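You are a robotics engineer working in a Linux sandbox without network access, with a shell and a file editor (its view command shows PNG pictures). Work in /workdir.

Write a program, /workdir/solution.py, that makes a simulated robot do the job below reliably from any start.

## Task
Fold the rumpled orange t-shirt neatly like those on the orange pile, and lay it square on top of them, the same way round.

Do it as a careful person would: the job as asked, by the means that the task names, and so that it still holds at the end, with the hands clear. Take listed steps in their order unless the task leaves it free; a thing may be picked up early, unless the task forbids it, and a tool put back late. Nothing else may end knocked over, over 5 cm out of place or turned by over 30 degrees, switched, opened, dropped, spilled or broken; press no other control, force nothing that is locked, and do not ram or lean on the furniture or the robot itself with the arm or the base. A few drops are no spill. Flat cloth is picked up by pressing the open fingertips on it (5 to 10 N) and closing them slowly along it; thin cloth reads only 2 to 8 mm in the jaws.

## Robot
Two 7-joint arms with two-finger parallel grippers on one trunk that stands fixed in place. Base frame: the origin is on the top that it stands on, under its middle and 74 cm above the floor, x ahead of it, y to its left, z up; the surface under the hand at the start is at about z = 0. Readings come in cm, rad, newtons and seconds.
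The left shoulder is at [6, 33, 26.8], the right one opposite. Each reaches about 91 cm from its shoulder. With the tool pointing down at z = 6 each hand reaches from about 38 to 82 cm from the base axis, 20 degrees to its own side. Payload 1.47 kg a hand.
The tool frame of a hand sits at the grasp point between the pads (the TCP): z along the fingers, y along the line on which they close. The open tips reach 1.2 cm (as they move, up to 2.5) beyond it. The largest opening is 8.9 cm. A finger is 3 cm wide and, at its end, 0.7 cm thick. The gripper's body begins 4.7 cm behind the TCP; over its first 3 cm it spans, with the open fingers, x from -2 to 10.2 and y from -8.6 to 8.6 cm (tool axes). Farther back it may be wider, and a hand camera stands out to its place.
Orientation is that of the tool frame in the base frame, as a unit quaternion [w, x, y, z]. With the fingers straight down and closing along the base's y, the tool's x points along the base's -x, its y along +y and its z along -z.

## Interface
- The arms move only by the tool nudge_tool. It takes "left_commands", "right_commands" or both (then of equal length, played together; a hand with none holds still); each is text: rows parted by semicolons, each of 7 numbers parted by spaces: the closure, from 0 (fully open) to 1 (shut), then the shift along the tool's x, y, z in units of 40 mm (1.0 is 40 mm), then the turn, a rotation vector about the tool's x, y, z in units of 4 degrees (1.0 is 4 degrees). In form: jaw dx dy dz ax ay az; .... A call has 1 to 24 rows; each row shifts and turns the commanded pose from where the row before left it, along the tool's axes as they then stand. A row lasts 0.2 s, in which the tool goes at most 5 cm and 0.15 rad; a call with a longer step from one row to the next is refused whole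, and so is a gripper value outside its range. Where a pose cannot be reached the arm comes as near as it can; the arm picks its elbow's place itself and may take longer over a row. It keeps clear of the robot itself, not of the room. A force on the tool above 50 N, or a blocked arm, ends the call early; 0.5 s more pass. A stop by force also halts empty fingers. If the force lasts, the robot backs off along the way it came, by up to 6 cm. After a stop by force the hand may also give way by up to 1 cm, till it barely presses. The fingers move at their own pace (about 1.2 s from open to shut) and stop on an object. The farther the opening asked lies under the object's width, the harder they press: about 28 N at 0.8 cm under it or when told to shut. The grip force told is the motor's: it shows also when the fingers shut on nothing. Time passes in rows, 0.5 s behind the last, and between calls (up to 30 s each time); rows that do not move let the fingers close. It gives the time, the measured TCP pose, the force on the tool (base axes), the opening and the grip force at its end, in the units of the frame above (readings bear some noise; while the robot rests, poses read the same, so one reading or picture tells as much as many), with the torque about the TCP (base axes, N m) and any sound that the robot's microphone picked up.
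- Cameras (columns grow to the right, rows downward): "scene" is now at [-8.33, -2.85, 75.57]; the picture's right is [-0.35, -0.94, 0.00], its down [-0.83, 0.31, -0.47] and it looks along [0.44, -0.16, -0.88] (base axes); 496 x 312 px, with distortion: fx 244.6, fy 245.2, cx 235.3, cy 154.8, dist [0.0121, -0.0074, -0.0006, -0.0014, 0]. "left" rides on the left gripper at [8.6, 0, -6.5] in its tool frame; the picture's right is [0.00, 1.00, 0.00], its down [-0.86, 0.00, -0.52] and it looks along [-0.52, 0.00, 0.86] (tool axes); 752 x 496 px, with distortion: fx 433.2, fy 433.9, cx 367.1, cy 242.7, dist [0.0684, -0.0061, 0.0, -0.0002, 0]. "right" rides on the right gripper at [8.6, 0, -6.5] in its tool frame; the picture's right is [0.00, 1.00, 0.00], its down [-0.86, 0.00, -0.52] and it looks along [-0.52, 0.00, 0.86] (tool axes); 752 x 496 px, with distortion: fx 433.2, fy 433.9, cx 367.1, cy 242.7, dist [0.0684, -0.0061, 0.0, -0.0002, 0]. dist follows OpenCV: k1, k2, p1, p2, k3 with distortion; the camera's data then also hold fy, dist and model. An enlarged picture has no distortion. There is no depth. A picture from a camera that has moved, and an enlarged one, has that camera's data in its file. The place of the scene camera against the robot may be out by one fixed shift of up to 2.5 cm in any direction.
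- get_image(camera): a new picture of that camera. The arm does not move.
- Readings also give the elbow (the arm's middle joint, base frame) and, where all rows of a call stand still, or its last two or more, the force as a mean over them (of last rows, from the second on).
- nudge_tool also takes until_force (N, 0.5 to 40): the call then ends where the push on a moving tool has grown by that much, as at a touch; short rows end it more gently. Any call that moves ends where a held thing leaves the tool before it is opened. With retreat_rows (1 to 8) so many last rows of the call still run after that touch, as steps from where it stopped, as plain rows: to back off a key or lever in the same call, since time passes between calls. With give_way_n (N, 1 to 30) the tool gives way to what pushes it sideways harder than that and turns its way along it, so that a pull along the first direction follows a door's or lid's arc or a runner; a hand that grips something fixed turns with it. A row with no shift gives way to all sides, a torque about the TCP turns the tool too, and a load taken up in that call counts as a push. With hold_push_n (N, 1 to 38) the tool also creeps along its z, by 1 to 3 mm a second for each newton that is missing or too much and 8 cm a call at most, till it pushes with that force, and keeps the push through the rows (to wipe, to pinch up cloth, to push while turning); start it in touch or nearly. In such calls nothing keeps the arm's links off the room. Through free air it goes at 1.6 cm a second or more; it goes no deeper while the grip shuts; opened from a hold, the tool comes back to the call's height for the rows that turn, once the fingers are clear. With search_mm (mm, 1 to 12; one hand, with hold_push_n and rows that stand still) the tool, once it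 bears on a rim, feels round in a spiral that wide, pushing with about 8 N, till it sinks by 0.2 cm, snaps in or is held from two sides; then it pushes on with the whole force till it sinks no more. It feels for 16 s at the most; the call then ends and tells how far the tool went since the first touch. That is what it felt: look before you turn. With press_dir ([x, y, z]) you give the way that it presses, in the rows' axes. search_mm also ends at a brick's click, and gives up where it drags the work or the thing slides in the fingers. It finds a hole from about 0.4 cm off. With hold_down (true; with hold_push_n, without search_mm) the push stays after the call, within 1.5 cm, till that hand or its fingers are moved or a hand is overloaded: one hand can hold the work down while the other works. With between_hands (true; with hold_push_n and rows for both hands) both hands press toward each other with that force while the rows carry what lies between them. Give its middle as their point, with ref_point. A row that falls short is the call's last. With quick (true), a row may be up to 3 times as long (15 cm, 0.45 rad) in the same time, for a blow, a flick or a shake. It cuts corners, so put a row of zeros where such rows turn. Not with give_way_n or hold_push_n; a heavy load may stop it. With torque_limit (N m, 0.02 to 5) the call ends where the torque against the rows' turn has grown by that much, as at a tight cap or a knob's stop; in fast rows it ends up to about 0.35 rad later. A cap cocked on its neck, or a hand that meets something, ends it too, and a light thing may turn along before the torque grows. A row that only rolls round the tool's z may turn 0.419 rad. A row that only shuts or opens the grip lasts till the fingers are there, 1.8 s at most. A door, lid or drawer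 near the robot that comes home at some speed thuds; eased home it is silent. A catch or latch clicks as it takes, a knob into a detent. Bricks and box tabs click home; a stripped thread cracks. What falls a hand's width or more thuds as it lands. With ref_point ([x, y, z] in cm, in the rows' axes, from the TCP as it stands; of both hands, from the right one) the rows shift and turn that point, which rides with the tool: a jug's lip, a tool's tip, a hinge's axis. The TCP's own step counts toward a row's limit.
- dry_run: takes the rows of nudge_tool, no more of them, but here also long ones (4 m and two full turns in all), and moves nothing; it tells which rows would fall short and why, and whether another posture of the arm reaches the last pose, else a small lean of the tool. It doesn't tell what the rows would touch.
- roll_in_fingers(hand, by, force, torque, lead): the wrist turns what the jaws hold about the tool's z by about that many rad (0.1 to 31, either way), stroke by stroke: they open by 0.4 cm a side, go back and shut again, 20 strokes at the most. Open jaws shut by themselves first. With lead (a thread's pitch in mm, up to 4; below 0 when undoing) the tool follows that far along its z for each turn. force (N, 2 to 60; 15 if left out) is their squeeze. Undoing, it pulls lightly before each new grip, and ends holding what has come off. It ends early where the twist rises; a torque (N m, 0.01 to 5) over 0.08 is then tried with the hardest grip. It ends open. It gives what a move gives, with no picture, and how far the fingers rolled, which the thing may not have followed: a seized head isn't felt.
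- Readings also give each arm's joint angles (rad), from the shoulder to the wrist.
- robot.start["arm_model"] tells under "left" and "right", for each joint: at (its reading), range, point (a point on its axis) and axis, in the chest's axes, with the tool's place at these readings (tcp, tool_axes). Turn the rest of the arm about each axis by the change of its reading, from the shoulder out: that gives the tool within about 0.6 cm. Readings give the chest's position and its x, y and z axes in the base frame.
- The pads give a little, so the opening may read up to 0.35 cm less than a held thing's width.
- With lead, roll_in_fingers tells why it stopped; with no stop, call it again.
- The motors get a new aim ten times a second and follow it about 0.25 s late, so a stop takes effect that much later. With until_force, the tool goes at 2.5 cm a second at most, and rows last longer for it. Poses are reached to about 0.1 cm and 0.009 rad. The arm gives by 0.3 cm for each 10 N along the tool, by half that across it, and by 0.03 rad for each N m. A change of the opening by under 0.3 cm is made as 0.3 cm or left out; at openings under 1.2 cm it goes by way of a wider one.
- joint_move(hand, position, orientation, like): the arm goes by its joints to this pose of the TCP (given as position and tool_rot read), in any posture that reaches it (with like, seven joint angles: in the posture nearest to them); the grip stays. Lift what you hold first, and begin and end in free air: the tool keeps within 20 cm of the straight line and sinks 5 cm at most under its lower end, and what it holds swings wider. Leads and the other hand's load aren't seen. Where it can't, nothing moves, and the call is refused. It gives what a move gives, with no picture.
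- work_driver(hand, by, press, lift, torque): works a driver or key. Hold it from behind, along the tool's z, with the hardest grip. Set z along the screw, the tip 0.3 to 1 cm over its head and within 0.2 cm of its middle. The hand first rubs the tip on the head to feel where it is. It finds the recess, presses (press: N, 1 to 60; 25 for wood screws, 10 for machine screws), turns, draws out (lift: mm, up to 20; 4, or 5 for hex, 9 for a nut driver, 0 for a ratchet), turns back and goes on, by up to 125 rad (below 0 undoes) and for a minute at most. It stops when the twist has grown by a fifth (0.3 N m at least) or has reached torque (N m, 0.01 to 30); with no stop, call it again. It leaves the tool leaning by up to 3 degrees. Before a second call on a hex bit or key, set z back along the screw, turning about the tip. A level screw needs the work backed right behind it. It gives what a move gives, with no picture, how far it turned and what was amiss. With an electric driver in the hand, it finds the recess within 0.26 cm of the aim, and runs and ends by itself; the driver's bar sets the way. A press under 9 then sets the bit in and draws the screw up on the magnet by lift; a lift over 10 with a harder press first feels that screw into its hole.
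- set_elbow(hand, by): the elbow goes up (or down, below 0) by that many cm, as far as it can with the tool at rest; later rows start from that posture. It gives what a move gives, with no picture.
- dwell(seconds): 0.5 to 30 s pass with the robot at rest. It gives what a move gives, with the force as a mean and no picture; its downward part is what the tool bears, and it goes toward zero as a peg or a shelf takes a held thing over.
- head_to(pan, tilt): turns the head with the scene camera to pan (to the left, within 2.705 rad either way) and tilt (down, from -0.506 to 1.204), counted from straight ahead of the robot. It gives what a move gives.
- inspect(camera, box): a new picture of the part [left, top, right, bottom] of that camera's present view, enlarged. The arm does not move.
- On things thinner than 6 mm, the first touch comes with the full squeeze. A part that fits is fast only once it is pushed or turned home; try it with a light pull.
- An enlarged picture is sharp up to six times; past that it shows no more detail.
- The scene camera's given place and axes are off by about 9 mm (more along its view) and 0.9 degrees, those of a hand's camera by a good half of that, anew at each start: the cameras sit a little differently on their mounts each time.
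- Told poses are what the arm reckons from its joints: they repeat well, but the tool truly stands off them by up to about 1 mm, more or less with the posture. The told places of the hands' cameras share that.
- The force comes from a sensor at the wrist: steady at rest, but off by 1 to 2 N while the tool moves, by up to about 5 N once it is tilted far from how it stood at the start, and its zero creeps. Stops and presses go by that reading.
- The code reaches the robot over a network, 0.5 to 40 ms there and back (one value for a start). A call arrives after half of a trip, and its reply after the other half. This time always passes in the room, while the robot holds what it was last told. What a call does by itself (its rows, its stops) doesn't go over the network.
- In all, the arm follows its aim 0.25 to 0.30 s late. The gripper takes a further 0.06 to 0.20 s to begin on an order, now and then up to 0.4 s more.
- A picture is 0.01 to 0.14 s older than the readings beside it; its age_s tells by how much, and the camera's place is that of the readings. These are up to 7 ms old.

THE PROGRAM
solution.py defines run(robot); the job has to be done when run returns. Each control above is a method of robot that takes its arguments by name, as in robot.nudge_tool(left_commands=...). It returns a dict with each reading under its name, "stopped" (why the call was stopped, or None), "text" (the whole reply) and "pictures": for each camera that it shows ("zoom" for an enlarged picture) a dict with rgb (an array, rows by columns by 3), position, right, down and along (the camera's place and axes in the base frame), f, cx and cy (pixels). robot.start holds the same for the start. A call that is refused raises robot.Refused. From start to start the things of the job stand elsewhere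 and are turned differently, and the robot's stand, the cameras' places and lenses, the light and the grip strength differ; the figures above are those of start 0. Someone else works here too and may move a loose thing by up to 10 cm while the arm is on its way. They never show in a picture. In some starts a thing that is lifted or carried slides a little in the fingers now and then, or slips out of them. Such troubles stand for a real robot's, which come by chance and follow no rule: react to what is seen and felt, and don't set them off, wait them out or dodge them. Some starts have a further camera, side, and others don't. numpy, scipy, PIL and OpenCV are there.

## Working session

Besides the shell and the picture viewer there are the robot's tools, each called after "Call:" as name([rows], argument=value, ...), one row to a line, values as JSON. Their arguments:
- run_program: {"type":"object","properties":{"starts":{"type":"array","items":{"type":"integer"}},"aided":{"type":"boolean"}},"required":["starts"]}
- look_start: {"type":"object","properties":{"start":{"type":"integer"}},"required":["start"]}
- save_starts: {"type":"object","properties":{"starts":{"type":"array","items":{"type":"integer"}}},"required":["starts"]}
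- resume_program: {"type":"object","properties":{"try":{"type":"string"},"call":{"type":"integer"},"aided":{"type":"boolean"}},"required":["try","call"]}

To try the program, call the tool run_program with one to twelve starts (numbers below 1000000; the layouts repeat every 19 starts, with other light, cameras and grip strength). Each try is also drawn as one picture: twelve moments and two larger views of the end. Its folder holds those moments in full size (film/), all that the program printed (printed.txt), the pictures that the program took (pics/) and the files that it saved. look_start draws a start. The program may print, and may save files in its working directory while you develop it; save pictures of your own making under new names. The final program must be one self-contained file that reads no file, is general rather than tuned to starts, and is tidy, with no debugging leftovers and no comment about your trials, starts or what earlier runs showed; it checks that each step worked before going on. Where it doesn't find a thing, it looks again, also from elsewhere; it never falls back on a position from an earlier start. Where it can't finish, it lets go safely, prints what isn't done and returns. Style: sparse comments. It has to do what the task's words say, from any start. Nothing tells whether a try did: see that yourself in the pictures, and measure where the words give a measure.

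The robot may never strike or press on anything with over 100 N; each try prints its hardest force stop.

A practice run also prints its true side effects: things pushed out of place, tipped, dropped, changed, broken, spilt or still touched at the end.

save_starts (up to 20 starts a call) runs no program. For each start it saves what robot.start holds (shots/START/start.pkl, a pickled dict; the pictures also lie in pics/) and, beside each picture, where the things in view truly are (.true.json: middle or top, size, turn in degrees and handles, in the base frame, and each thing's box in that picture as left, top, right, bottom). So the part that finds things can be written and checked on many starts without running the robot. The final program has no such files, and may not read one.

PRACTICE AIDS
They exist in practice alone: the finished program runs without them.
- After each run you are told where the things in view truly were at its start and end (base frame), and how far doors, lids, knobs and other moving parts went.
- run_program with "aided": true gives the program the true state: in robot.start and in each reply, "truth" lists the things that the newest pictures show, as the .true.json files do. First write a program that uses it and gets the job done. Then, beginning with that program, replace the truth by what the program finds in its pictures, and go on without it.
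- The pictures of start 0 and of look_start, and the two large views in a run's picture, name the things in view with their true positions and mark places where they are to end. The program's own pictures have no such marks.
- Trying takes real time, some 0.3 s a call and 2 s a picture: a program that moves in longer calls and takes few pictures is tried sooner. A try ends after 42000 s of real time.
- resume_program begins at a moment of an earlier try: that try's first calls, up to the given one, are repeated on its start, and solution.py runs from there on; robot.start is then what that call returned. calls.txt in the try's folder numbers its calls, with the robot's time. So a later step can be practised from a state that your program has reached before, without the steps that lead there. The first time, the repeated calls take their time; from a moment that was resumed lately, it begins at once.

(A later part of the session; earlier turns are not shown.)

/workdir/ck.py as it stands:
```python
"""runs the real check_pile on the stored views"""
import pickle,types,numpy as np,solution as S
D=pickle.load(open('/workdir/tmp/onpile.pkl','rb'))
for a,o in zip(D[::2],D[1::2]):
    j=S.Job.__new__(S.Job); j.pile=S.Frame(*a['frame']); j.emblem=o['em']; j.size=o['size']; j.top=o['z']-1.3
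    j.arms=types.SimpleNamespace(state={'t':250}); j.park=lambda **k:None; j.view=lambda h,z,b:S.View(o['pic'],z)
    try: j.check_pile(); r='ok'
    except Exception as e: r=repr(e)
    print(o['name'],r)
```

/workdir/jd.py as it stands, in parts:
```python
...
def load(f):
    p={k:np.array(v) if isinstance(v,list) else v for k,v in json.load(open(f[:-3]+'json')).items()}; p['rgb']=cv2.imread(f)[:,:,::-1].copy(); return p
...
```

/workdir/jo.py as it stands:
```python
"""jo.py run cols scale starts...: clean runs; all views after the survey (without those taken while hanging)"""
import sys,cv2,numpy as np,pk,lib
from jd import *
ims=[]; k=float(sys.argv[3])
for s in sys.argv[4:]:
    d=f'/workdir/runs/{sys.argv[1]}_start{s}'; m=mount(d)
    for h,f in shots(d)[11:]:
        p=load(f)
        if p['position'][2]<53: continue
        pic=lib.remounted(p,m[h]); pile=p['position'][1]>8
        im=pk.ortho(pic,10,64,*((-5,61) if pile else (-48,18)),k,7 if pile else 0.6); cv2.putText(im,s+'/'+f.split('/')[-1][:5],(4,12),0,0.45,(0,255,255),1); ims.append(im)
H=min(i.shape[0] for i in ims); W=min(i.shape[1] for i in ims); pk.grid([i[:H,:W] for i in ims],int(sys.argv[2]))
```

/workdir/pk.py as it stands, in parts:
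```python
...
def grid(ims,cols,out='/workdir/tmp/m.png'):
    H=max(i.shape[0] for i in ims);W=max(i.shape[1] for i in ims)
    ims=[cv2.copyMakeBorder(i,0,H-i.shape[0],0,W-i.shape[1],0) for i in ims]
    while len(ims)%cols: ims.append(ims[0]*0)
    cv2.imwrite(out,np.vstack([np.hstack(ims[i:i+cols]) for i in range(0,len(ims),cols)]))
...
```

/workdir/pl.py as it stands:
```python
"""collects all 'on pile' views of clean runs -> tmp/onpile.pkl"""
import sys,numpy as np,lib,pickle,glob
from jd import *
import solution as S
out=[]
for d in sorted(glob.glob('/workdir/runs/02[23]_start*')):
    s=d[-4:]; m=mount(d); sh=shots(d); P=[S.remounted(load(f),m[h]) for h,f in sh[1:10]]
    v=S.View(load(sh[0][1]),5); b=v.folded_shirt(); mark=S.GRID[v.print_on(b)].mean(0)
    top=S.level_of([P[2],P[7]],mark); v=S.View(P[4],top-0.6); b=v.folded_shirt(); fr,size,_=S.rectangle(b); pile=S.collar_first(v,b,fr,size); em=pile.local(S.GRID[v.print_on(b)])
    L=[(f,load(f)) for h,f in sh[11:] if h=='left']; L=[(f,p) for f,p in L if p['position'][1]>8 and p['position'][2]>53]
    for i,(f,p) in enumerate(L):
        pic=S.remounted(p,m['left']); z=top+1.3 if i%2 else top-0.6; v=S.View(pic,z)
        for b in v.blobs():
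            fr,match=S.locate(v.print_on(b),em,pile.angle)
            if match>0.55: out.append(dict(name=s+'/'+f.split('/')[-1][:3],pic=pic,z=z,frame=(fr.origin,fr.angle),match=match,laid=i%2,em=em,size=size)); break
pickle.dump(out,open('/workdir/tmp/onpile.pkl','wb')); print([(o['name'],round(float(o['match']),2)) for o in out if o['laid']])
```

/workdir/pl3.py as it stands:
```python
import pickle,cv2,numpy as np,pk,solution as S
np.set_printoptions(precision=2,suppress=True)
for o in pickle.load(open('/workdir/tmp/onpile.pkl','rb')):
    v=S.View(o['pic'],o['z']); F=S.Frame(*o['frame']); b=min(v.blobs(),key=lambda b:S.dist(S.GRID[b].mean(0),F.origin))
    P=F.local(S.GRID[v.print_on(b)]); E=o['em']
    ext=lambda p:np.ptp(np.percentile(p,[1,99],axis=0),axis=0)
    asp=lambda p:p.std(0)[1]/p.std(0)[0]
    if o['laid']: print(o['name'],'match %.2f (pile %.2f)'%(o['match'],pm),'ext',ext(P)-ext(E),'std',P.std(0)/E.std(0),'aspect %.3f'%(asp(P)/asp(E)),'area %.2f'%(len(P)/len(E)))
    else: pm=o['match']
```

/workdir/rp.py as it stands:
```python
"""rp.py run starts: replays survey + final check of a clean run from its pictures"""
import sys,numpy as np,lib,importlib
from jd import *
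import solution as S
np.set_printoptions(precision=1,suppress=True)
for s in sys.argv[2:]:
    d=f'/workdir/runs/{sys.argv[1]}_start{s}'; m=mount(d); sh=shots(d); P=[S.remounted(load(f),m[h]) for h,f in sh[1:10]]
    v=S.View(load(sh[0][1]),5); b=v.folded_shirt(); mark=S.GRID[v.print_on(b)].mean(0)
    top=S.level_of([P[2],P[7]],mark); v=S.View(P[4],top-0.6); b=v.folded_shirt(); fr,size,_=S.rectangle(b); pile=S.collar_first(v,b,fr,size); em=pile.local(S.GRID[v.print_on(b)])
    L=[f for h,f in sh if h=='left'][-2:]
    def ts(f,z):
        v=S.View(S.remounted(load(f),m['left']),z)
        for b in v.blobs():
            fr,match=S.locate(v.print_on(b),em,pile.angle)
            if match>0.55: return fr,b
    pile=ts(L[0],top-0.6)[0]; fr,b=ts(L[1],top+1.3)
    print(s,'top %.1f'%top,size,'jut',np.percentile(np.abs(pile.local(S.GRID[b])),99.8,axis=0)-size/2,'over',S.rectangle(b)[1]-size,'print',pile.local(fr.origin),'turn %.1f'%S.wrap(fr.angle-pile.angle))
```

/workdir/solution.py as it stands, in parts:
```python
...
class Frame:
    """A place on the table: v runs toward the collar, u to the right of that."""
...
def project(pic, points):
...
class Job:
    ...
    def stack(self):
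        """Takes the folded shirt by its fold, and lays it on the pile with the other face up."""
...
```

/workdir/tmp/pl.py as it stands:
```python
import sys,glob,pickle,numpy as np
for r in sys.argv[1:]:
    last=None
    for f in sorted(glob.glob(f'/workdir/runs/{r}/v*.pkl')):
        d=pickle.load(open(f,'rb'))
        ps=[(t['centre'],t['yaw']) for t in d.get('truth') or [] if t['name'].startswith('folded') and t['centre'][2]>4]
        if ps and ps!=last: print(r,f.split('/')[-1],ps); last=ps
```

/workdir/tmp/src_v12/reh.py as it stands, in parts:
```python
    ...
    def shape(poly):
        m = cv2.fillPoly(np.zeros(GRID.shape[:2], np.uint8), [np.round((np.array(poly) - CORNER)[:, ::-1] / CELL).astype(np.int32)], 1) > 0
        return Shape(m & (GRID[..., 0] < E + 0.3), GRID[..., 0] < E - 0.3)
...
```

Call:
run_program(starts=[1024,1025,1026,1027,1028,1029,1030,1031,1032,1033,1034,1035], aided=false)

```text
start 1024: the program ran to its end; ended at 637 s after 310 calls; force stops 0; side effects: none; picture: runs/024_start1024/film.png
truly, at the start (base frame, cm): orange t-shirt middle [34.3, -9.6, 2.6], its own corners (two of the hem, then the upper outer ends) [[32.6, -8.6, 0.1], [35.0, -14.9, 0.1], [36.5, -18.8, 0.5], [29.0, -1.2, 0.1]], the middle of its top edge [32.3, -20.9, 0.1], 24% lying open; folded orange t-shirt middle [35.1, 16.9, 5.2], turned 109.0 degrees; folded orange t-shirt middle [34.2, 16.6, 1.0], turned 107.0 degrees; grey plug middle [35.0, -59.9, 0.6], turned 0.0 degrees
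truly, at the end (base frame, cm): orange t-shirt middle [36.8, 16.8, 7.6], its own corners (two of the hem, then the upper outer ends) [[29.8, 12.2, 7.1], [27.9, 18.3, 7.1], [34.0, 10.5, 8.6], [29.7, 19.0, 7.8]], the middle of its top edge [25.9, 13.0, 6.4], 28% lying open; grey plug middle [35.0, -59.9, 0.6], turned 0.0 degrees; blue plug middle [43.6, -60.9, 0.5], turned 0.0 degrees

start 1025: the program ran to its end; ended at 529 s after 272 calls; force stops 0; side effects: none; picture: runs/024_start1025/film.png
truly, at the start (base frame, cm): orange t-shirt middle [23.5, -7.0, 2.6], its own corners (two of the hem, then the upper outer ends) [[21.8, -6.2, 0.1], [25.0, -12.1, 0.1], [27.0, -15.8, 0.5], [17.2, 0.7, 0.1]], the middle of its top edge [23.1, -18.5, 0.1], 24% lying open; green plug middle [42.1, -58.7, 0.5], turned 0.0 degrees; blue plug middle [33.6, -60.9, 0.5], turned 0.0 degrees; folded orange t-shirt middle [31.3, 24.2, 5.2], turned 122.0 degrees; folded orange t-shirt middle [30.7, 25.0, 3.1], turned 124.0 degrees; folded orange t-shirt middle [30.6, 24.3, 1.0], turned 121.0 degrees
truly, at the end (base frame, cm): orange t-shirt middle [32.6, 24.8, 7.5], its own corners (two of the hem, then the upper outer ends) [[27.5, 17.7, 7.0], [22.9, 24.7, 7.0], [30.4, 17.9, 7.7], [26.4, 25.9, 8.2]], the middle of its top edge [22.6, 19.4, 6.4], 28% lying open; folded orange t-shirt middle [31.6, 23.8, 5.2], turned 122.0 degrees; folded orange t-shirt middle [31.0, 24.6, 3.1], turned 123.0 degrees; green plug middle [42.1, -58.7, 0.5], turned 0.0 degrees; blue plug middle [33.6, -60.9, 0.5], turned 0.0 degrees

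start 1026: the program ran to its end; ended at 364 s after 186 calls; force stops 0; side effects: none; picture: runs/024_start1026/film.png
truly, at the start (base frame, cm): orange t-shirt middle [31.9, -7.7, 2.6], its own corners (two of the hem, then the upper outer ends) [[30.3, -6.7, 0.1], [32.5, -13.0, 0.1], [34.0, -17.0, 0.5], [26.8, 0.8, 0.1]], the middle of its top edge [29.8, -19.0, 0.1], 24% lying open; folded orange t-shirt middle [24.9, 16.7, 5.2], turned 84.0 degrees; folded orange t-shirt middle [24.7, 17.8, 3.1], turned 85.0 degrees; folded orange t-shirt middle [24.1, 17.5, 1.0], turned 82.0 degrees
truly, at the end (base frame, cm): orange t-shirt middle [25.9, 17.1, 7.5], its own corners (two of the hem, then the upper outer ends) [[17.1, 14.3, 6.7], [18.6, 22.8, 6.8], [19.8, 13.9, 8.0], [21.0, 21.5, 7.1]], the middle of its top edge [14.1, 18.6, 6.4], 29% lying open; blue plug middle [38.6, -60.9, 0.5], turned 0.0 degrees; green plug middle [47.1, -58.7, 0.5], turned 0.0 degrees; grey plug middle [30.0, -59.9, 0.6], turned 0.0 degrees; folded orange t-shirt middle [25.3, 16.8, 5.2], turned 84.0 degrees

start 1027: the program ran to its end; ended at 248 s after 130 calls; force stops 0; side effects: none; picture: runs/024_start1027/film.png
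truly, at the start (base frame, cm): orange t-shirt middle [28.0, -10.4, 2.6], its own corners (two of the hem, then the upper outer ends) [[26.2, -10.0, 0.1], [30.4, -15.2, 0.1], [33.1, -18.5, 0.5], [20.5, -4.1, 0.1]], the middle of its top edge [29.7, -21.8, 0.1], 24% lying open; folded orange t-shirt middle [30.0, 30.6, 5.2], turned 118.0 degrees; folded orange t-shirt middle [29.4, 31.5, 3.1], turned 119.0 degrees; folded orange t-shirt middle [29.1, 30.7, 1.0], turned 117.0 degrees; grey plug middle [30.0, -54.9, 0.6], turned 0.0 degrees; green plug middle [47.1, -53.7, 0.5], turned 0.0 degrees; blue plug middle [38.6, -55.9, 0.5], turned 0.0 degrees
truly, at the end (base frame, cm): orange t-shirt middle [31.1, 30.9, 7.5], its own corners (two of the hem, then the upper outer ends) [[25.4, 24.5, 6.9], [21.7, 32.1, 7.4], [28.8, 22.7, 8.1], [25.3, 32.4, 7.4]], the middle of its top edge [20.8, 25.7, 6.4], 27% lying open; folded orange t-shirt middle [30.4, 30.8, 5.2], turned 119.0 degrees; blue plug middle [38.6, -55.9, 0.5], turned 0.0 degrees; folded orange t-shirt middle [29.9, 31.7, 3.1], turned 120.0 degrees; grey plug middle [30.0, -54.9, 0.6], turned 0.0 degrees; green plug middle [47.1, -53.7, 0.5], turned 0.0 degrees

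start 1028: the program ran to its end; ended at 616 s after 319 calls; force stops 0; side effects: none; picture: runs/024_start1028/film.png
truly, at the start (base frame, cm): orange t-shirt middle [35.4, -19.3, 2.6], its own corners (two of the hem, then the upper outer ends) [[33.6, -19.0, 0.1], [37.9, -24.1, 0.1], [40.6, -27.3, 0.5], [27.7, -13.2, 0.1]], the middle of its top edge [37.4, -30.7, 0.1], 24% lying open; folded orange t-shirt middle [35.3, 20.6, 5.2], turned 107.0 degrees; folded orange t-shirt middle [34.7, 21.1, 3.1], turned 108.0 degrees; folded orange t-shirt middle [34.3, 20.1, 1.0], turned 105.0 degrees; grey plug middle [35.0, -59.9, 0.6], turned 0.0 degrees; green plug middle [52.1, -58.7, 0.5], turned 0.0 degrees; blue plug middle [43.6, -60.9, 0.5], turned 0.0 degrees
truly, at the end (base frame, cm): orange t-shirt middle [36.5, 21.1, 7.6], its own corners (two of the hem, then the upper outer ends) [[29.0, 15.9, 6.4], [29.0, 21.8, 7.5], [33.5, 14.8, 8.4], [30.6, 24.9, 7.6]], the middle of its top edge [25.8, 16.5, 6.4], 27% lying open; folded orange t-shirt middle [35.7, 20.7, 5.2], turned 107.0 degrees; folded orange t-shirt middle [35.1, 21.2, 3.1], turned 108.0 degrees; grey plug middle [35.0, -59.9, 0.6], turned 0.0 degrees; blue plug middle [43.6, -60.9, 0.5], turned 0.0 degrees

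start 1029: the program ran to its end; ended at 241 s after 125 calls; force stops 0; side effects: none; picture: runs/024_start1029/film.png
truly, at the start (base frame, cm): orange t-shirt middle [30.1, -12.2, 2.6], its own corners (two of the hem, then the upper outer ends) [[28.5, -11.2, 0.1], [30.7, -17.5, 0.1], [32.2, -21.5, 0.5], [25.0, -3.7, 0.1]], the middle of its top edge [27.9, -23.5, 0.1], 24% lying open; folded orange t-shirt middle [26.8, 16.4, 5.2], turned 92.0 degrees; green plug middle [47.1, -63.7, 0.5], turned 0.0 degrees; blue plug middle [38.6, -65.9, 0.5], turned 0.0 degrees; folded orange t-shirt middle [26.2, 16.9, 3.1], turned 93.0 degrees; folded orange t-shirt middle [25.7, 16.5, 1.0], turned 90.0 degrees
truly, at the end (base frame, cm): orange t-shirt middle [27.8, 16.5, 7.7], its own corners (two of the hem, then the upper outer ends) [[21.3, 13.5, 6.4], [20.3, 20.9, 7.2], [21.7, 11.4, 8.1], [22.6, 21.2, 8.5]], the middle of its top edge [16.3, 16.5, 6.4], 28% lying open; folded orange t-shirt middle [27.0, 16.7, 5.2], turned 92.0 degrees

start 1030: the program ran to its end; ended at 548 s after 281 calls; force stops 0; side effects: none; picture: runs/024_start1030/film.png
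truly, at the start (base frame, cm): orange t-shirt middle [31.0, 2.2, 2.6], its own corners (two of the hem, then the upper outer ends) [[29.3, 3.0, 0.1], [32.2, -3.1, 0.1], [34.0, -6.9, 0.5], [25.1, 10.1, 0.1]], the middle of its top edge [30.0, -9.3, 0.1], 24% lying open; folded orange t-shirt middle [33.6, 31.7, 5.2], turned 103.0 degrees; folded orange t-shirt middle [33.0, 32.0, 3.1], turned 104.0 degrees; folded orange t-shirt middle [32.6, 31.1, 1.0], turned 102.0 degrees; green plug middle [52.1, -48.7, 0.5], turned 0.0 degrees
truly, at the end (base frame, cm): orange t-shirt middle [35.4, 32.0, 7.6], its own corners (two of the hem, then the upper outer ends) [[29.9, 26.1, 6.7], [28.5, 32.2, 7.9], [33.4, 25.6, 8.6], [29.6, 35.4, 8.0]], the middle of its top edge [24.0, 29.0, 6.4], 28% lying open; folded orange t-shirt middle [33.7, 31.8, 5.2], turned 103.0 degrees; grey plug middle [35.0, -49.9, 0.6], turned 0.0 degrees; blue plug middle [43.6, -50.9, 0.5], turned 0.0 degrees; folded orange t-shirt middle [33.0, 32.0, 3.1], turned 104.0 degrees

start 1031: the program ran to its end; ended at 282 s after 147 calls; force stops 0; side effects: none; picture: runs/024_start1031/film.png
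truly, at the start (base frame, cm): orange t-shirt middle [33.4, -6.4, 2.6], its own corners (two of the hem, then the upper outer ends) [[31.5, -6.0, 0.1], [35.7, -11.2, 0.1], [38.3, -14.5, 0.5], [25.9, 0.0, 0.1]], the middle of its top edge [34.9, -17.8, 0.1], 24% lying open; folded orange t-shirt middle [29.8, 32.1, 5.2], turned 87.0 degrees; folded orange t-shirt middle [28.9, 32.6, 1.0], turned 86.0 degrees; green plug middle [52.1, -48.7, 0.5], turned 0.0 degrees
truly, at the end (base frame, cm): orange t-shirt middle [31.0, 31.9, 7.7], its own corners (two of the hem, then the upper outer ends) [[24.3, 28.8, 7.4], [23.5, 37.1, 7.1], [24.8, 26.3, 8.6], [27.9, 37.5, 8.5]], the middle of its top edge [19.4, 32.3, 6.4], 27% lying open; grey plug middle [35.0, -49.9, 0.6], turned 0.0 degrees; folded orange t-shirt middle [29.8, 32.1, 5.2], turned 87.0 degrees; blue plug middle [43.6, -50.9, 0.5], turned 0.0 degrees

start 1032: the program ran to its end; ended at 464 s after 236 calls; force stops 0; side effects: none; picture: runs/024_start1032/film.png
truly, at the start (base frame, cm): orange t-shirt middle [41.5, -6.3, 2.6], its own corners (two of the hem, then the upper outer ends) [[39.8, -5.6, 0.1], [43.0, -11.4, 0.1], [45.1, -15.1, 0.5], [35.1, 1.3, 0.1]], the middle of its top edge [41.2, -17.8, 0.1], 24% lying open; folded orange t-shirt middle [41.6, 32.7, 5.2], turned 88.0 degrees; folded orange t-shirt middle [41.3, 33.5, 3.1], turned 89.0 degrees; folded orange t-shirt middle [40.7, 33.2, 1.0], turned 86.0 degrees; green plug middle [52.1, -48.7, 0.5], turned 0.0 degrees; blue plug middle [43.6, -50.9, 0.5], turned 0.0 degrees
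truly, at the end (base frame, cm): orange t-shirt middle [43.1, 31.7, 7.7], its own corners (two of the hem, then the upper outer ends) [[35.7, 28.8, 7.2], [35.2, 35.0, 6.7], [37.8, 25.3, 8.5], [38.6, 37.8, 8.1]], the middle of its top edge [31.6, 31.2, 6.4], 26% lying open; folded orange t-shirt middle [41.7, 32.6, 5.2], turned 87.0 degrees; grey plug middle [35.0, -49.9, 0.6], turned 0.0 degrees; blue plug middle [43.6, -50.9, 0.5], turned 0.0 degrees; folded orange t-shirt middle [41.3, 33.4, 3.1], turned 89.0 degrees

start 1033: the program ran to its end; ended at 247 s after 126 calls; force stops 0; side effects: none; picture: runs/024_start1033/film.png
truly, at the start (base frame, cm): orange t-shirt middle [44.5, -19.7, 2.6], its own corners (two of the hem, then the upper outer ends) [[43.1, -18.4, 0.1], [43.9, -25.1, 0.1], [44.5, -29.3, 0.5], [41.4, -10.4, 0.1]], the middle of its top edge [39.9, -30.3, 0.1], 24% lying open; grey plug middle [35.0, -64.9, 0.6], turned 0.0 degrees; blue plug middle [43.6, -65.9, 0.5], turned 0.0 degrees; green plug middle [52.1, -63.7, 0.5], turned 0.0 degrees; folded orange t-shirt middle [35.1, 19.3, 5.2], turned 77.0 degrees; folded orange t-shirt middle [34.3, 20.0, 1.0], turned 76.0 degrees
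truly, at the end (base frame, cm): orange t-shirt middle [36.1, 18.6, 7.8], its own corners (two of the hem, then the upper outer ends) [[29.8, 15.6, 7.9], [30.4, 22.2, 8.3], [30.2, 14.4, 9.1], [33.2, 22.9, 8.9]], the middle of its top edge [24.7, 19.8, 6.4], 27% lying open; folded orange t-shirt middle [35.1, 19.3, 5.2], turned 77.0 degrees; folded orange t-shirt middle [35.0, 20.6, 3.1], turned 78.0 degrees

start 1034: the program ran to its end; ended at 200 s after 112 calls; force stops 0; side effects: none; picture: runs/024_start1034/film.png
truly, at the start (base frame, cm): orange t-shirt middle [34.1, -6.3, 2.6], its own corners (two of the hem, then the upper outer ends) [[32.2, -6.5, 0.1], [37.7, -10.3, 0.1], [41.1, -12.7, 0.5], [25.0, -2.3, 0.1]], the middle of its top edge [38.8, -16.8, 0.1], 24% lying open; folded orange t-shirt middle [37.0, 38.8, 5.2], turned 106.0 degrees; folded orange t-shirt middle [36.4, 39.2, 3.1], turned 107.0 degrees; folded orange t-shirt middle [36.0, 38.2, 1.0], turned 104.0 degrees; grey plug middle [35.0, -49.9, 0.6], turned 0.0 degrees; blue plug middle [43.6, -50.9, 0.5], turned 0.0 degrees; green plug middle [52.1, -48.7, 0.5], turned 0.0 degrees
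truly, at the end (base frame, cm): orange t-shirt middle [38.3, 38.8, 7.9], its own corners (two of the hem, then the upper outer ends) [[30.6, 34.3, 7.0], [30.6, 40.3, 7.7], [34.8, 32.4, 8.7], [33.7, 43.5, 7.9]], the middle of its top edge [27.2, 35.0, 6.4], 26% lying open; folded orange t-shirt middle [37.0, 38.8, 5.2], turned 106.0 degrees; grey plug middle [35.0, -49.9, 0.6], turned 0.0 degrees; blue plug middle [43.6, -50.9, 0.5], turned 0.0 degrees; folded orange t-shirt middle [36.4, 39.2, 3.1], turned 107.0 degrees

start 1035: the program ran to its end; ended at 285 s after 147 calls; force stops 0; side effects: none; picture: runs/024_start1035/film.png
truly, at the start (base frame, cm): orange t-shirt middle [29.0, -10.4, 2.6], its own corners (two of the hem, then the upper outer ends) [[27.1, -10.4, 0.1], [32.5, -14.5, 0.1], [35.8, -17.0, 0.5], [20.1, -6.1, 0.1]], the middle of its top edge [33.4, -21.1, 0.1], 24% lying open; folded orange t-shirt middle [32.5, 28.2, 5.2], turned 105.0 degrees; folded orange t-shirt middle [31.5, 27.7, 1.0], turned 104.0 degrees; grey plug middle [30.0, -54.9, 0.6], turned 0.0 degrees; blue plug middle [38.6, -55.9, 0.5], turned 0.0 degrees; green plug middle [47.1, -53.7, 0.5], turned 0.0 degrees
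truly, at the end (base frame, cm): orange t-shirt middle [34.5, 28.5, 7.5], its own corners (two of the hem, then the upper outer ends) [[28.9, 24.4, 7.1], [26.4, 28.0, 6.6], [32.2, 22.3, 7.7], [27.7, 31.1, 7.4]], the middle of its top edge [23.1, 24.6, 6.4], 28% lying open; folded orange t-shirt middle [32.5, 28.2, 5.2], turned 105.0 degrees; blue plug middle [38.6, -55.9, 0.5], turned 0.0 degrees; grey plug middle [30.0, -54.9, 0.6], turned 0.0 degrees; green plug middle [47.1, -53.7, 0.5], turned 0.0 degrees
```

```bash
cd /workdir; cmp solution.py tmp/solution_v12.py && cmp solution.py runs/024_start1024/solution.py && echo "solution = v12 = run 024"; cat > tmp/true_024.txt <<'E'
1024 35.1 16.9 109 25.9 13.0
1025 31.6 23.8 122 22.6 19.4
1026 25.3 16.8 84 14.1 18.6
1027 30.4 30.8 119 20.8 25.7
1028 35.7 20.7 107 25.8 16.5
1029 27.0 16.7 92 16.3 16.5
1030 33.7 31.8 103 24.0 29.0
1031 29.8 32.1 87 19.4 32.3
1032 41.7 32.6 87 31.6 31.2
1033 35.1 19.3 77 24.7 19.8
1034 37.0 38.8 106 27.2 35.0
1035 32.5 28.2 105 23.1 24.6
E
python3 jd.py 024; cp tmp/m.png tmp/m_end.png; python3 rp.py 024 $(seq 1024 1035); wc -c runs/024_start*/printed.txt; python3 jo.py 024 12 2.4 1024 1025 1028 1030; cp tmp/m.png tmp/m_long.png; python3 jo.py 024 11 2.6 1026 1032 1031 1035;  cp tmp/m.png tmp/m_long2.png
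```

```text
solution = v12 = run 024
1024 size [19.6 23.4] edges out L R collar fold [ 1.3 -0.8 -0.7  1. ] turn -0 collar off 0.4 fill 0.89
1025 size [19.7 23.2] edges out L R collar fold [-0.1  0.7 -0.4  0.6] turn 0 collar off 0.6 fill 0.87
1026 size [20.1 23.6] edges out L R collar fold [ 0.1  0.9  0.5 -0. ] turn -2 collar off 0.2 fill 0.89
1027 size [19.2 23.5] edges out L R collar fold [ 0.4 -0.2  0.2  0.4] turn 5 collar off 0.6 fill 0.87
1028 size [19.  23.4] edges out L R collar fold [ 0.4 -0.3  0.2  0.1] turn 4 collar off -0.6 fill 0.88
1029 size [19.6 23.6] edges out L R collar fold [0.6 0.2 0.3 0.1] turn -2 collar off 0.3 fill 0.89
1030 size [19.  23.9] edges out L R collar fold [ 1.  -0.7 -0.2  1.2] turn 4 collar off 0.5 fill 0.89
1031 size [19.  23.6] edges out L R collar fold [ 0.4 -0.3  0.5  0.6] turn 6 collar off 0.2 fill 0.88
1032 size [19.1 23. ] edges out L R collar fold [ 1.2 -0.8 -0.1  0.7] turn 5 collar off -0.8 fill 0.88
1033 size [19.8 23.8] edges out L R collar fold [ 1.2 -0.3  0.4  0.5] turn 3 collar off -1.0 fill 0.88
1034 size [18.4 23.4] edges out L R collar fold [ 0.  -0.6  0.3  0.4] turn 3 collar off -0.6 fill 0.89
1035 size [19.5 23.8] edges out L R collar fold [1.2 0.1 0.  1.3] turn 5 collar off -0.0 fill 0.89
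1024 top 5.4 [18.7 22.2] jut [0.6 0.6] over [1.  1.3] print [0.  1.3] turn 0.0
1025 top 5.5 [18.5 22.2] jut [0.9 0.5] over [1.2 1.2] print [1.3 0.6] turn 0.0
1026 top 5.3 [18.7 22.2] jut [0.9 0.7] over [1.5 1.7] print [0.8 1.7] turn -3.0
1027 top 5.2 [18.3 22.3] jut [0.7 0.8] over [1.  1.6] print [1. 1.] turn 3.0
1028 top 5.4 [18.4 22.4] jut [0.6 0.6] over [0.7 1.1] print [-0.8  0.7] turn 3.0
1029 top 5.4 [18.7 22.3] jut [0.6 0.5] over [1.3 1.3] print [-0.1  1.6] turn 0.0
1030 top 5.5 [18.5 22.2] jut [0.7 1.1] over [0.6 1.9] print [-0.2  0.9] turn 0.0
1031 top 5.7 [18.4 22.3] jut [0.4 0.5] over [0.4 1.1] print [0.4 1.4] turn 3.0
1032 top 5.3 [18.3 22.3] jut [1.1 0.8] over [0.9 0.9] print [-0.8  0.8] turn 4.5
1033 top 5.7 [18.6 22.4] jut [1.1 0.5] over [1.1 1.2] print [-0.9  1.5] turn 4.5
1034 top 5.7 [18.4 22.3] jut [-0.1  0.4] over [0.1 1.1] print [-0.3  1.1] turn 3.0
1035 top 5.7 [18.3 22.3] jut [1.2 1.1] over [1.1 1.5] print [-0.   0.6] turn 4.5
0 runs/024_start1024/printed.txt
0 runs/024_start1025/printed.txt
0 runs/024_start1026/printed.txt
0 runs/024_start1027/printed.txt
0 runs/024_start1028/printed.txt
0 runs/024_start1029/printed.txt
0 runs/024_start1030/printed.txt
0 runs/024_start1031/printed.txt
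0 runs/024_start1032/printed.txt
0 runs/024_start1033/printed.txt
0 runs/024_start1034/printed.txt
0 runs/024_start1035/printed.txt
0 total
```

View /workdir/tmp/m_end.png

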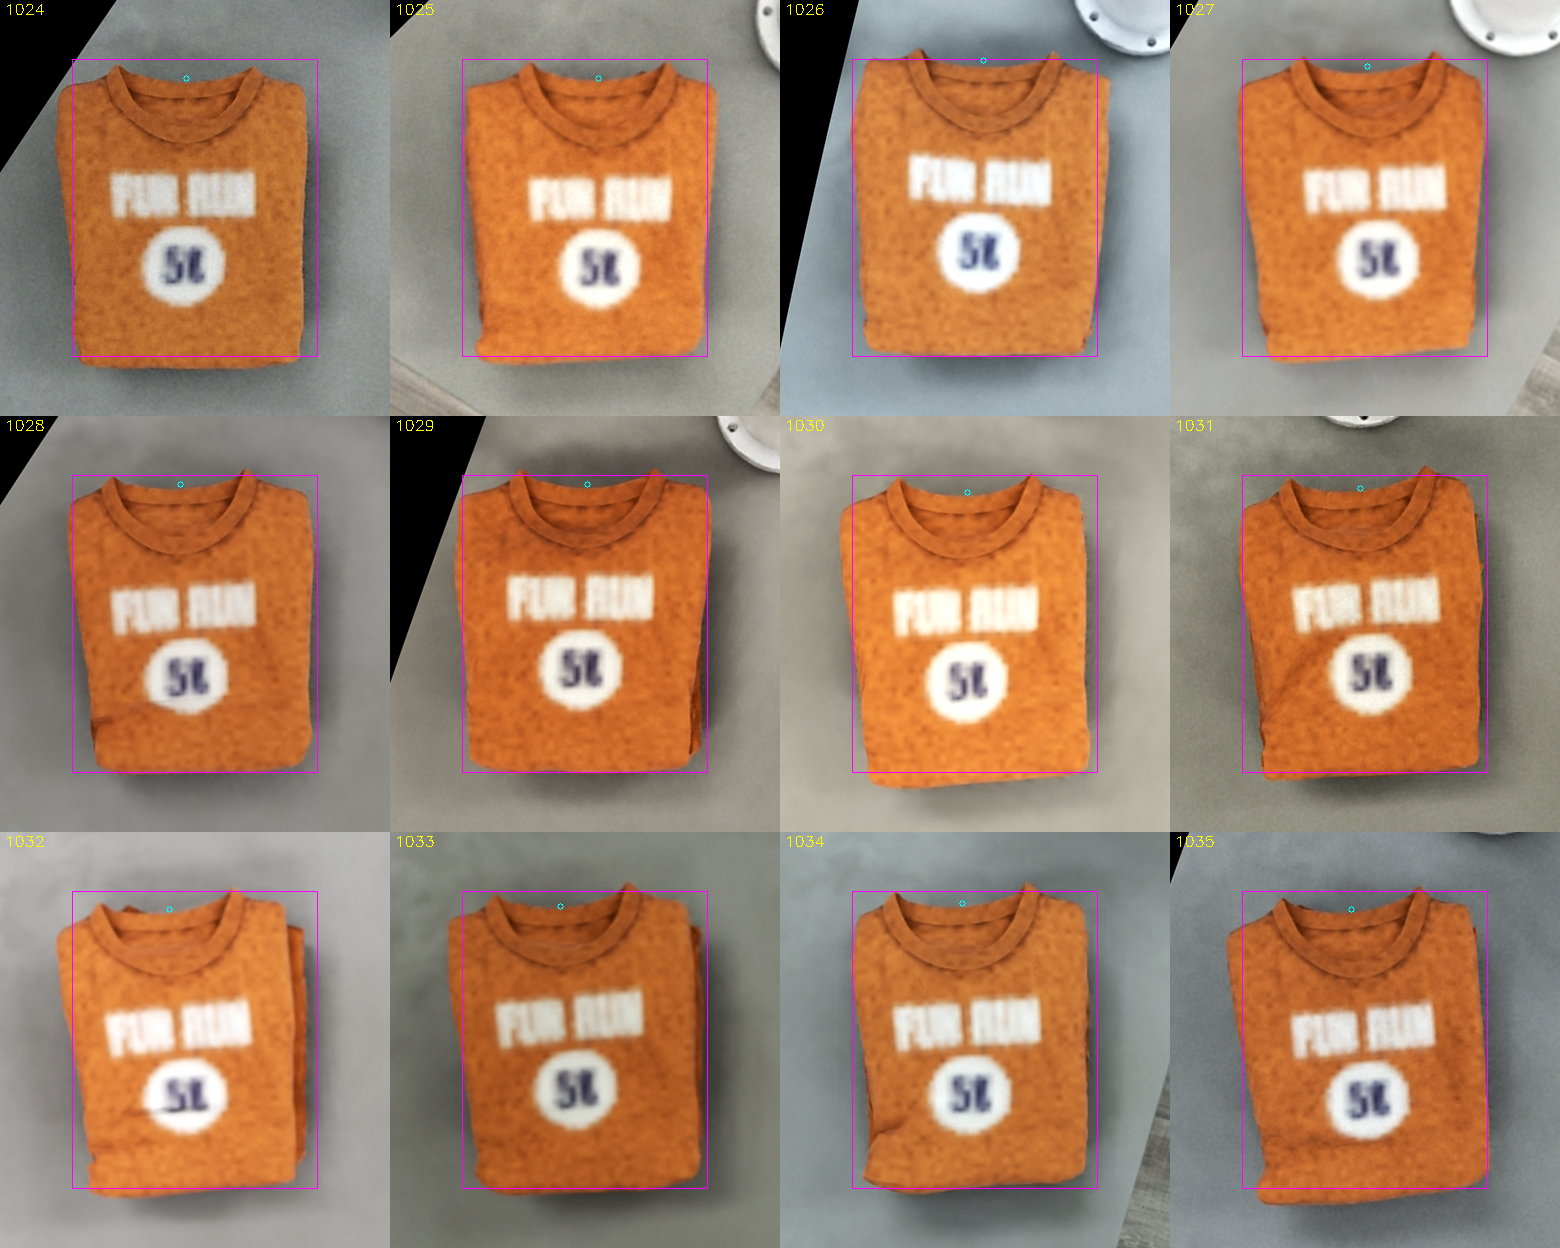

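View /workdir/tmp/m_long.png

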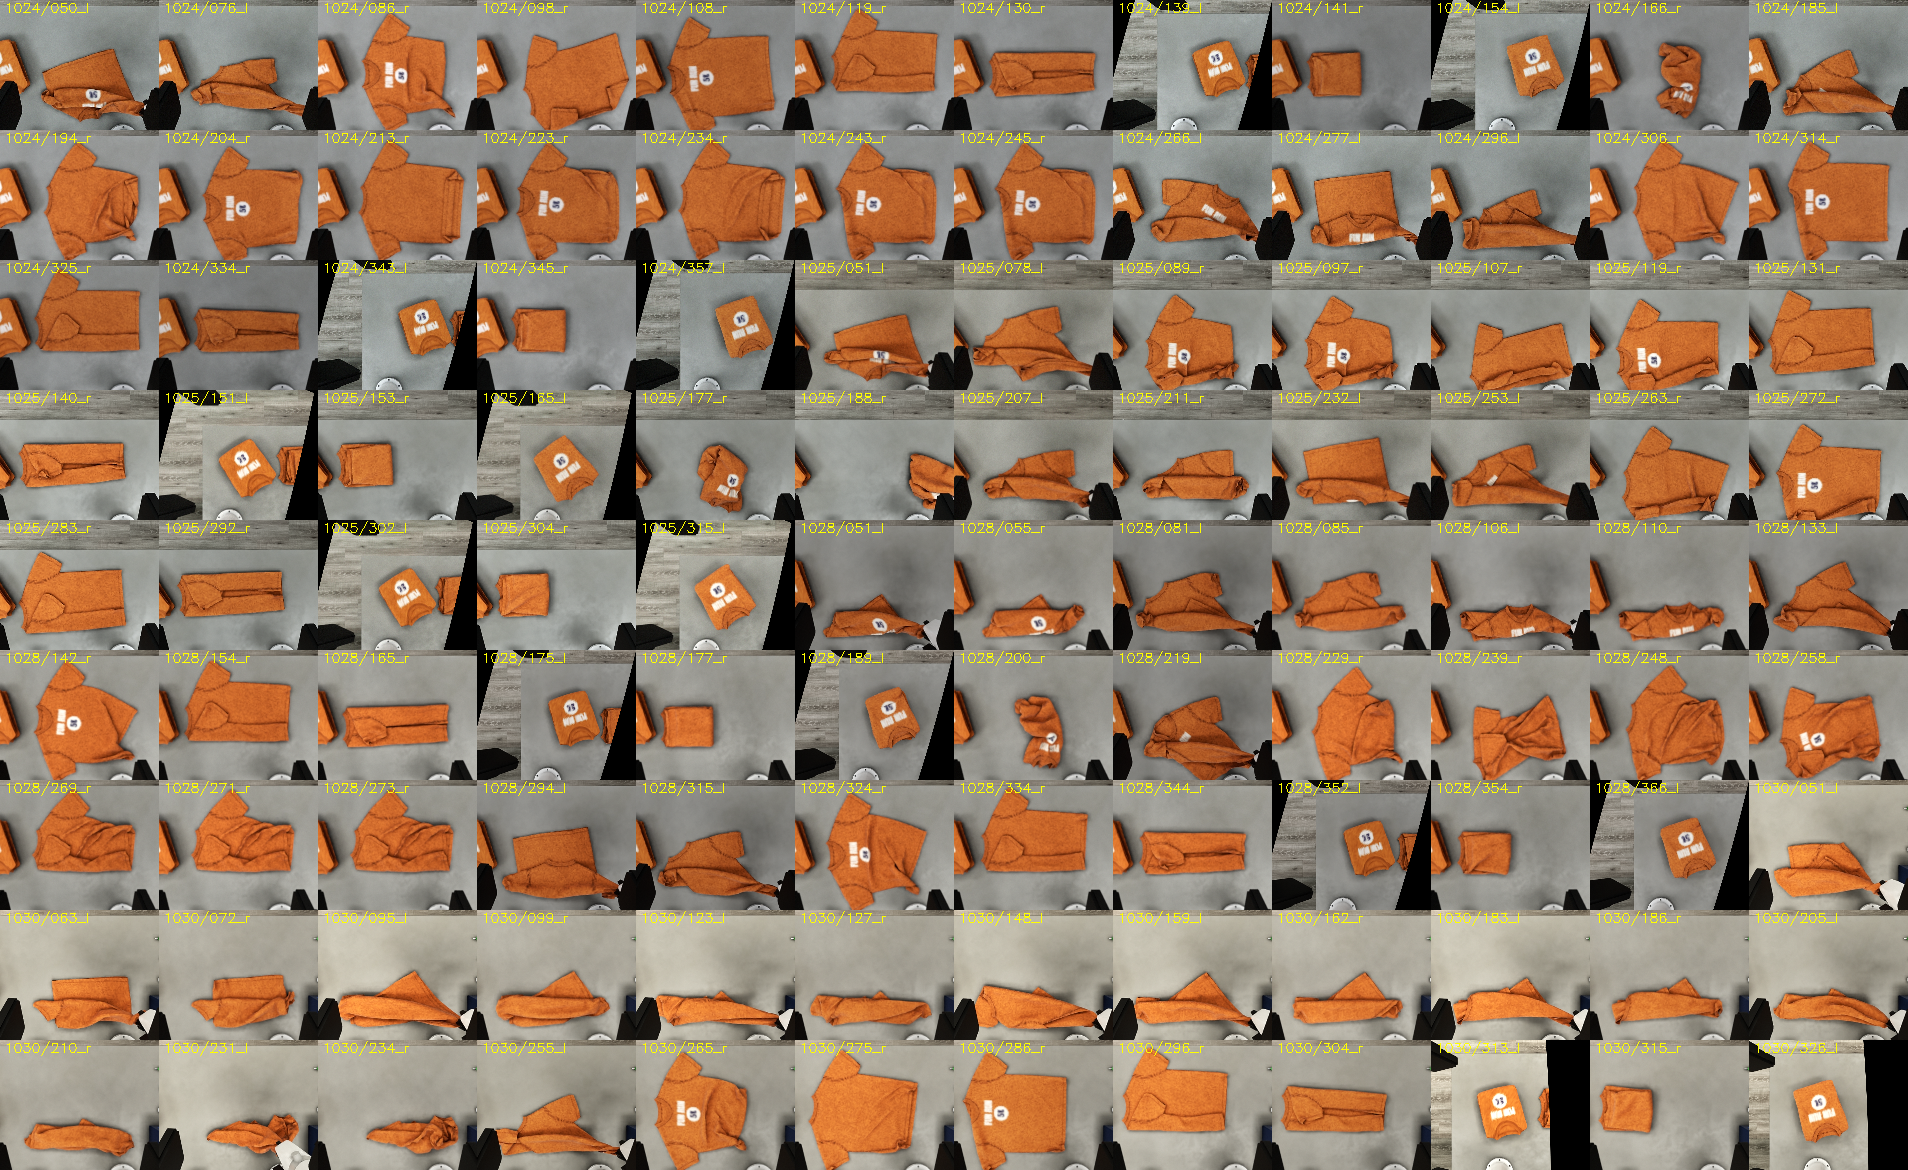

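View /workdir/tmp/m_long2.png

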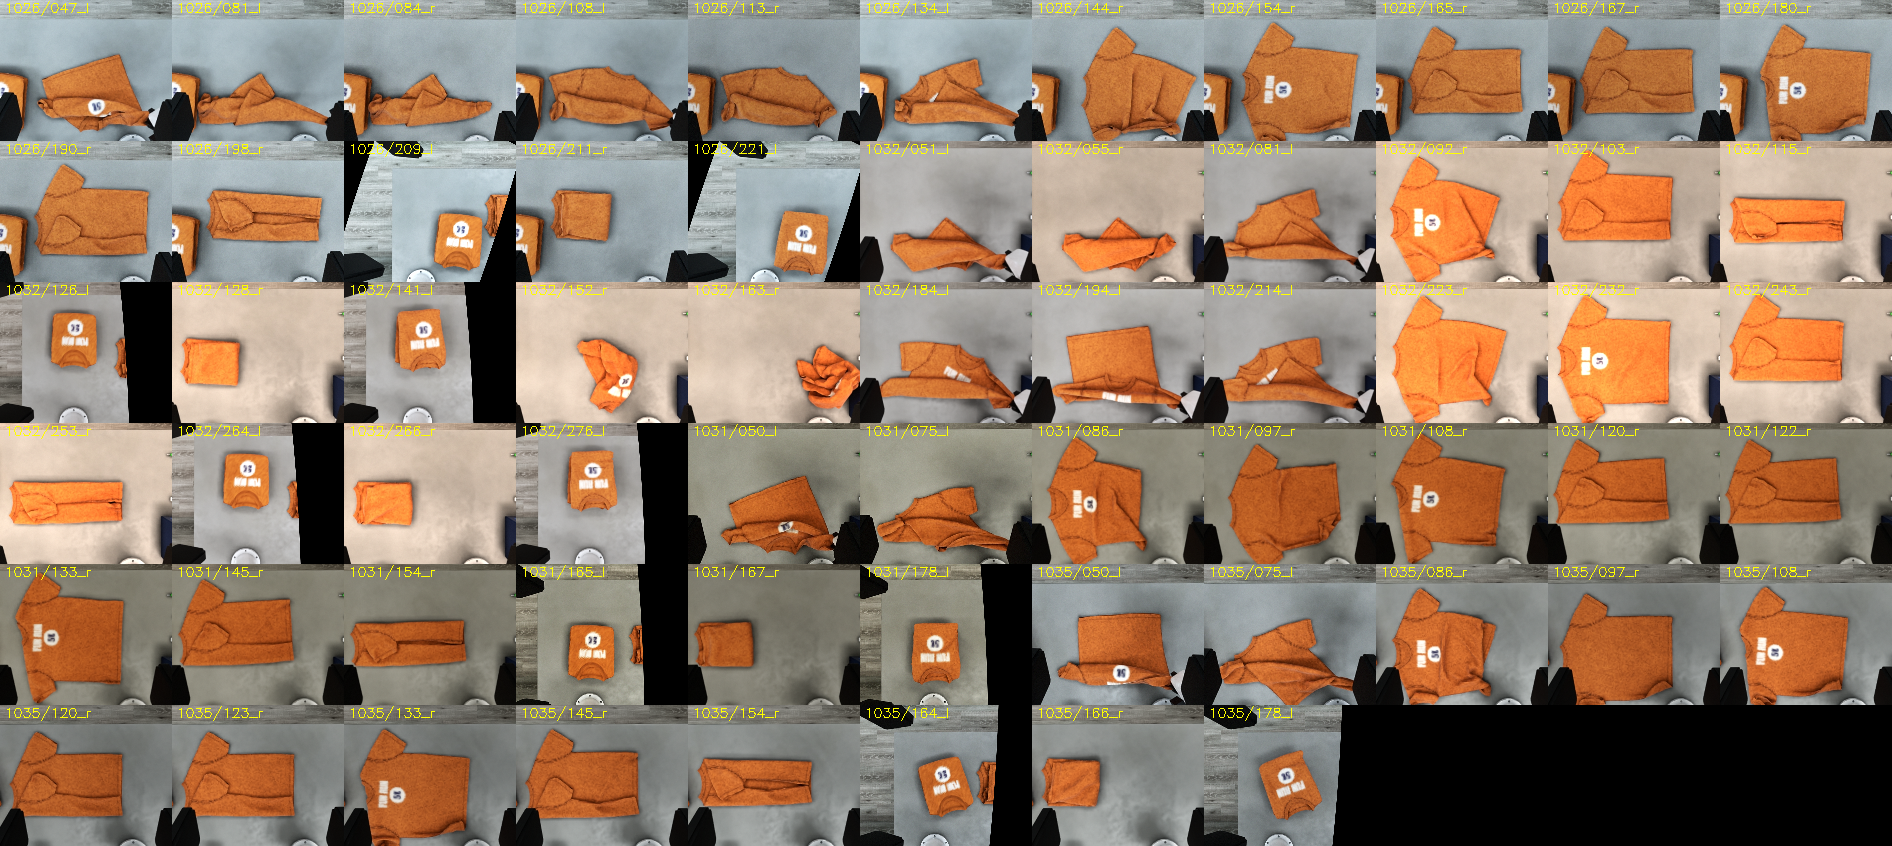

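```bash
cd /workdir; sed -i "s#runs/02\[23\]_start#runs/024_start#" pl.py; python3 pl.py >/dev/null; python3 ck.py; python3 pl3.py | cut -c1-100; python3 - <<'E'
import pickle,cv2,numpy as np,pk,solution as S
ims=[]; k=19
D={o['name'][:4]:o for o in pickle.load(open('/workdir/tmp/onpile.pkl','rb')) if o['laid']}
for s in ('1028','1031','1032','1033','1034','1035'):
    o=D[s]; F=S.Frame(*o['frame']); uv=np.stack(np.meshgrid(np.arange(-13,13,1/k),np.arange(13,-15,-1/k)),-1); xy=F(uv.reshape(-1,2)).reshape(uv.shape)
    im=cv2.remap(o['pic']['rgb'][:,:,::-1],S.project(o['pic'],np.dstack([xy,np.full(xy.shape[:2],7.4)])).astype(np.float32),None,cv2.INTER_CUBIC).copy()
    cv2.putText(im,o['name'],(4,14),0,0.5,(0,255,255),1); ims.append(im)
pk.grid(ims,3)
E
cp tmp/m.png tmp/m_close.png; grep -n "note\|open(\|pickle\|truth\|print(" solution.py; grep -n "#" solution.py; cmp solution.py runs/024_start1035/solution.py && echo unchanged
```

```text
1024/154 Lost('its edges are off those of the pile')
1024/357 ok
1025/165 Lost('its edges are off those of the pile')
1025/315 ok
1026/221 ok
1027/160 ok
1028/189 Lost('its front has a pleat')
1028/366 ok
1029/152 ok
1030/326 ok
1031/178 ok
1032/141 Lost('its edges are off those of the pile')
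1032/276 ok
1033/155 ok
1034/138 ok
1035/178 ok
1024/154 match 0.93 (pile 0.92) ext [0.52 0.01] std [1.06 1.  ] aspect 0.943 area 1.06
1024/357 match 0.93 (pile 0.92) ext [ 0.52 -0.04] std [1.06 0.99] aspect 0.931 area 1.05
1025/165 match 0.93 (pile 0.93) ext [ 0.5  -0.04] std [1.05 0.98] aspect 0.937 area 1.06
1025/315 match 0.93 (pile 0.93) ext [ 0.42 -0.18] std [1.05 0.97] aspect 0.933 area 1.03
1026/221 match 0.94 (pile 0.94) ext [0.52 0.07] std [1.05 1.  ] aspect 0.952 area 1.07
1027/160 match 0.93 (pile 0.93) ext [ 0.46 -0.1 ] std [1.06 0.99] aspect 0.940 area 1.03
1028/189 match 0.89 (pile 0.92) ext [ 0.53 -0.68] std [1.07 0.92] aspect 0.853 area 1.02
1028/366 match 0.92 (pile 0.92) ext [ 0.58 -0.42] std [1.07 0.95] aspect 0.885 area 1.05
1029/152 match 0.94 (pile 0.93) ext [ 0.82 -0.01] std [1.09 1.  ] aspect 0.914 area 1.10
1030/326 match 0.94 (pile 0.93) ext [ 0.55 -0.01] std [1.06 0.99] aspect 0.933 area 1.07
1031/178 match 0.93 (pile 0.93) ext [ 0.77 -0.1 ] std [1.09 0.98] aspect 0.903 area 1.07
1032/141 match 0.94 (pile 0.93) ext [0.51 0.06] std [1.06 0.99] aspect 0.939 area 1.07
1032/276 match 0.91 (pile 0.93) ext [ 0.58 -0.44] std [1.07 0.94] aspect 0.877 area 1.03
1033/155 match 0.93 (pile 0.93) ext [ 0.78 -0.07] std [1.09 0.98] aspect 0.899 area 1.07
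1034/138 match 0.93 (pile 0.92) ext [ 0.74 -0.11] std [1.08 0.98] aspect 0.904 area 1.08
1035/178 match 0.92 (pile 0.93) ext [ 0.45 -0.23] std [1.06 0.97] aspect 0.916 area 1.06
1055:        print("The shirt is not %s: %s." % ("laid neatly on the pile" if step > 4 else "folded and not on the pile", reason))
236:# Half of the flat shirt's outline, across and up from the middle of its hem.
511:# Hem and shoulders are folded this much narrower than the pile, since the folds open a little while the shirt is carried.
514:# With a side of the shirt in the hands: how far each is from the shirt's middle line, and how near to the robot it may come.
565:    # Looking
663:    # Gripping
735:    # Spreading
888:    # Folding
901:        # The shoulders lag where the hand had to rise to draw them, and more where the far sleeve hangs over the edge.
937:        # The shirt is first drawn out to where both hands can reach its hem.
970:        # The left hand has to pass low, under the right arm.
1021:        # A pleat in the top layer shortens the print.
unchanged
```

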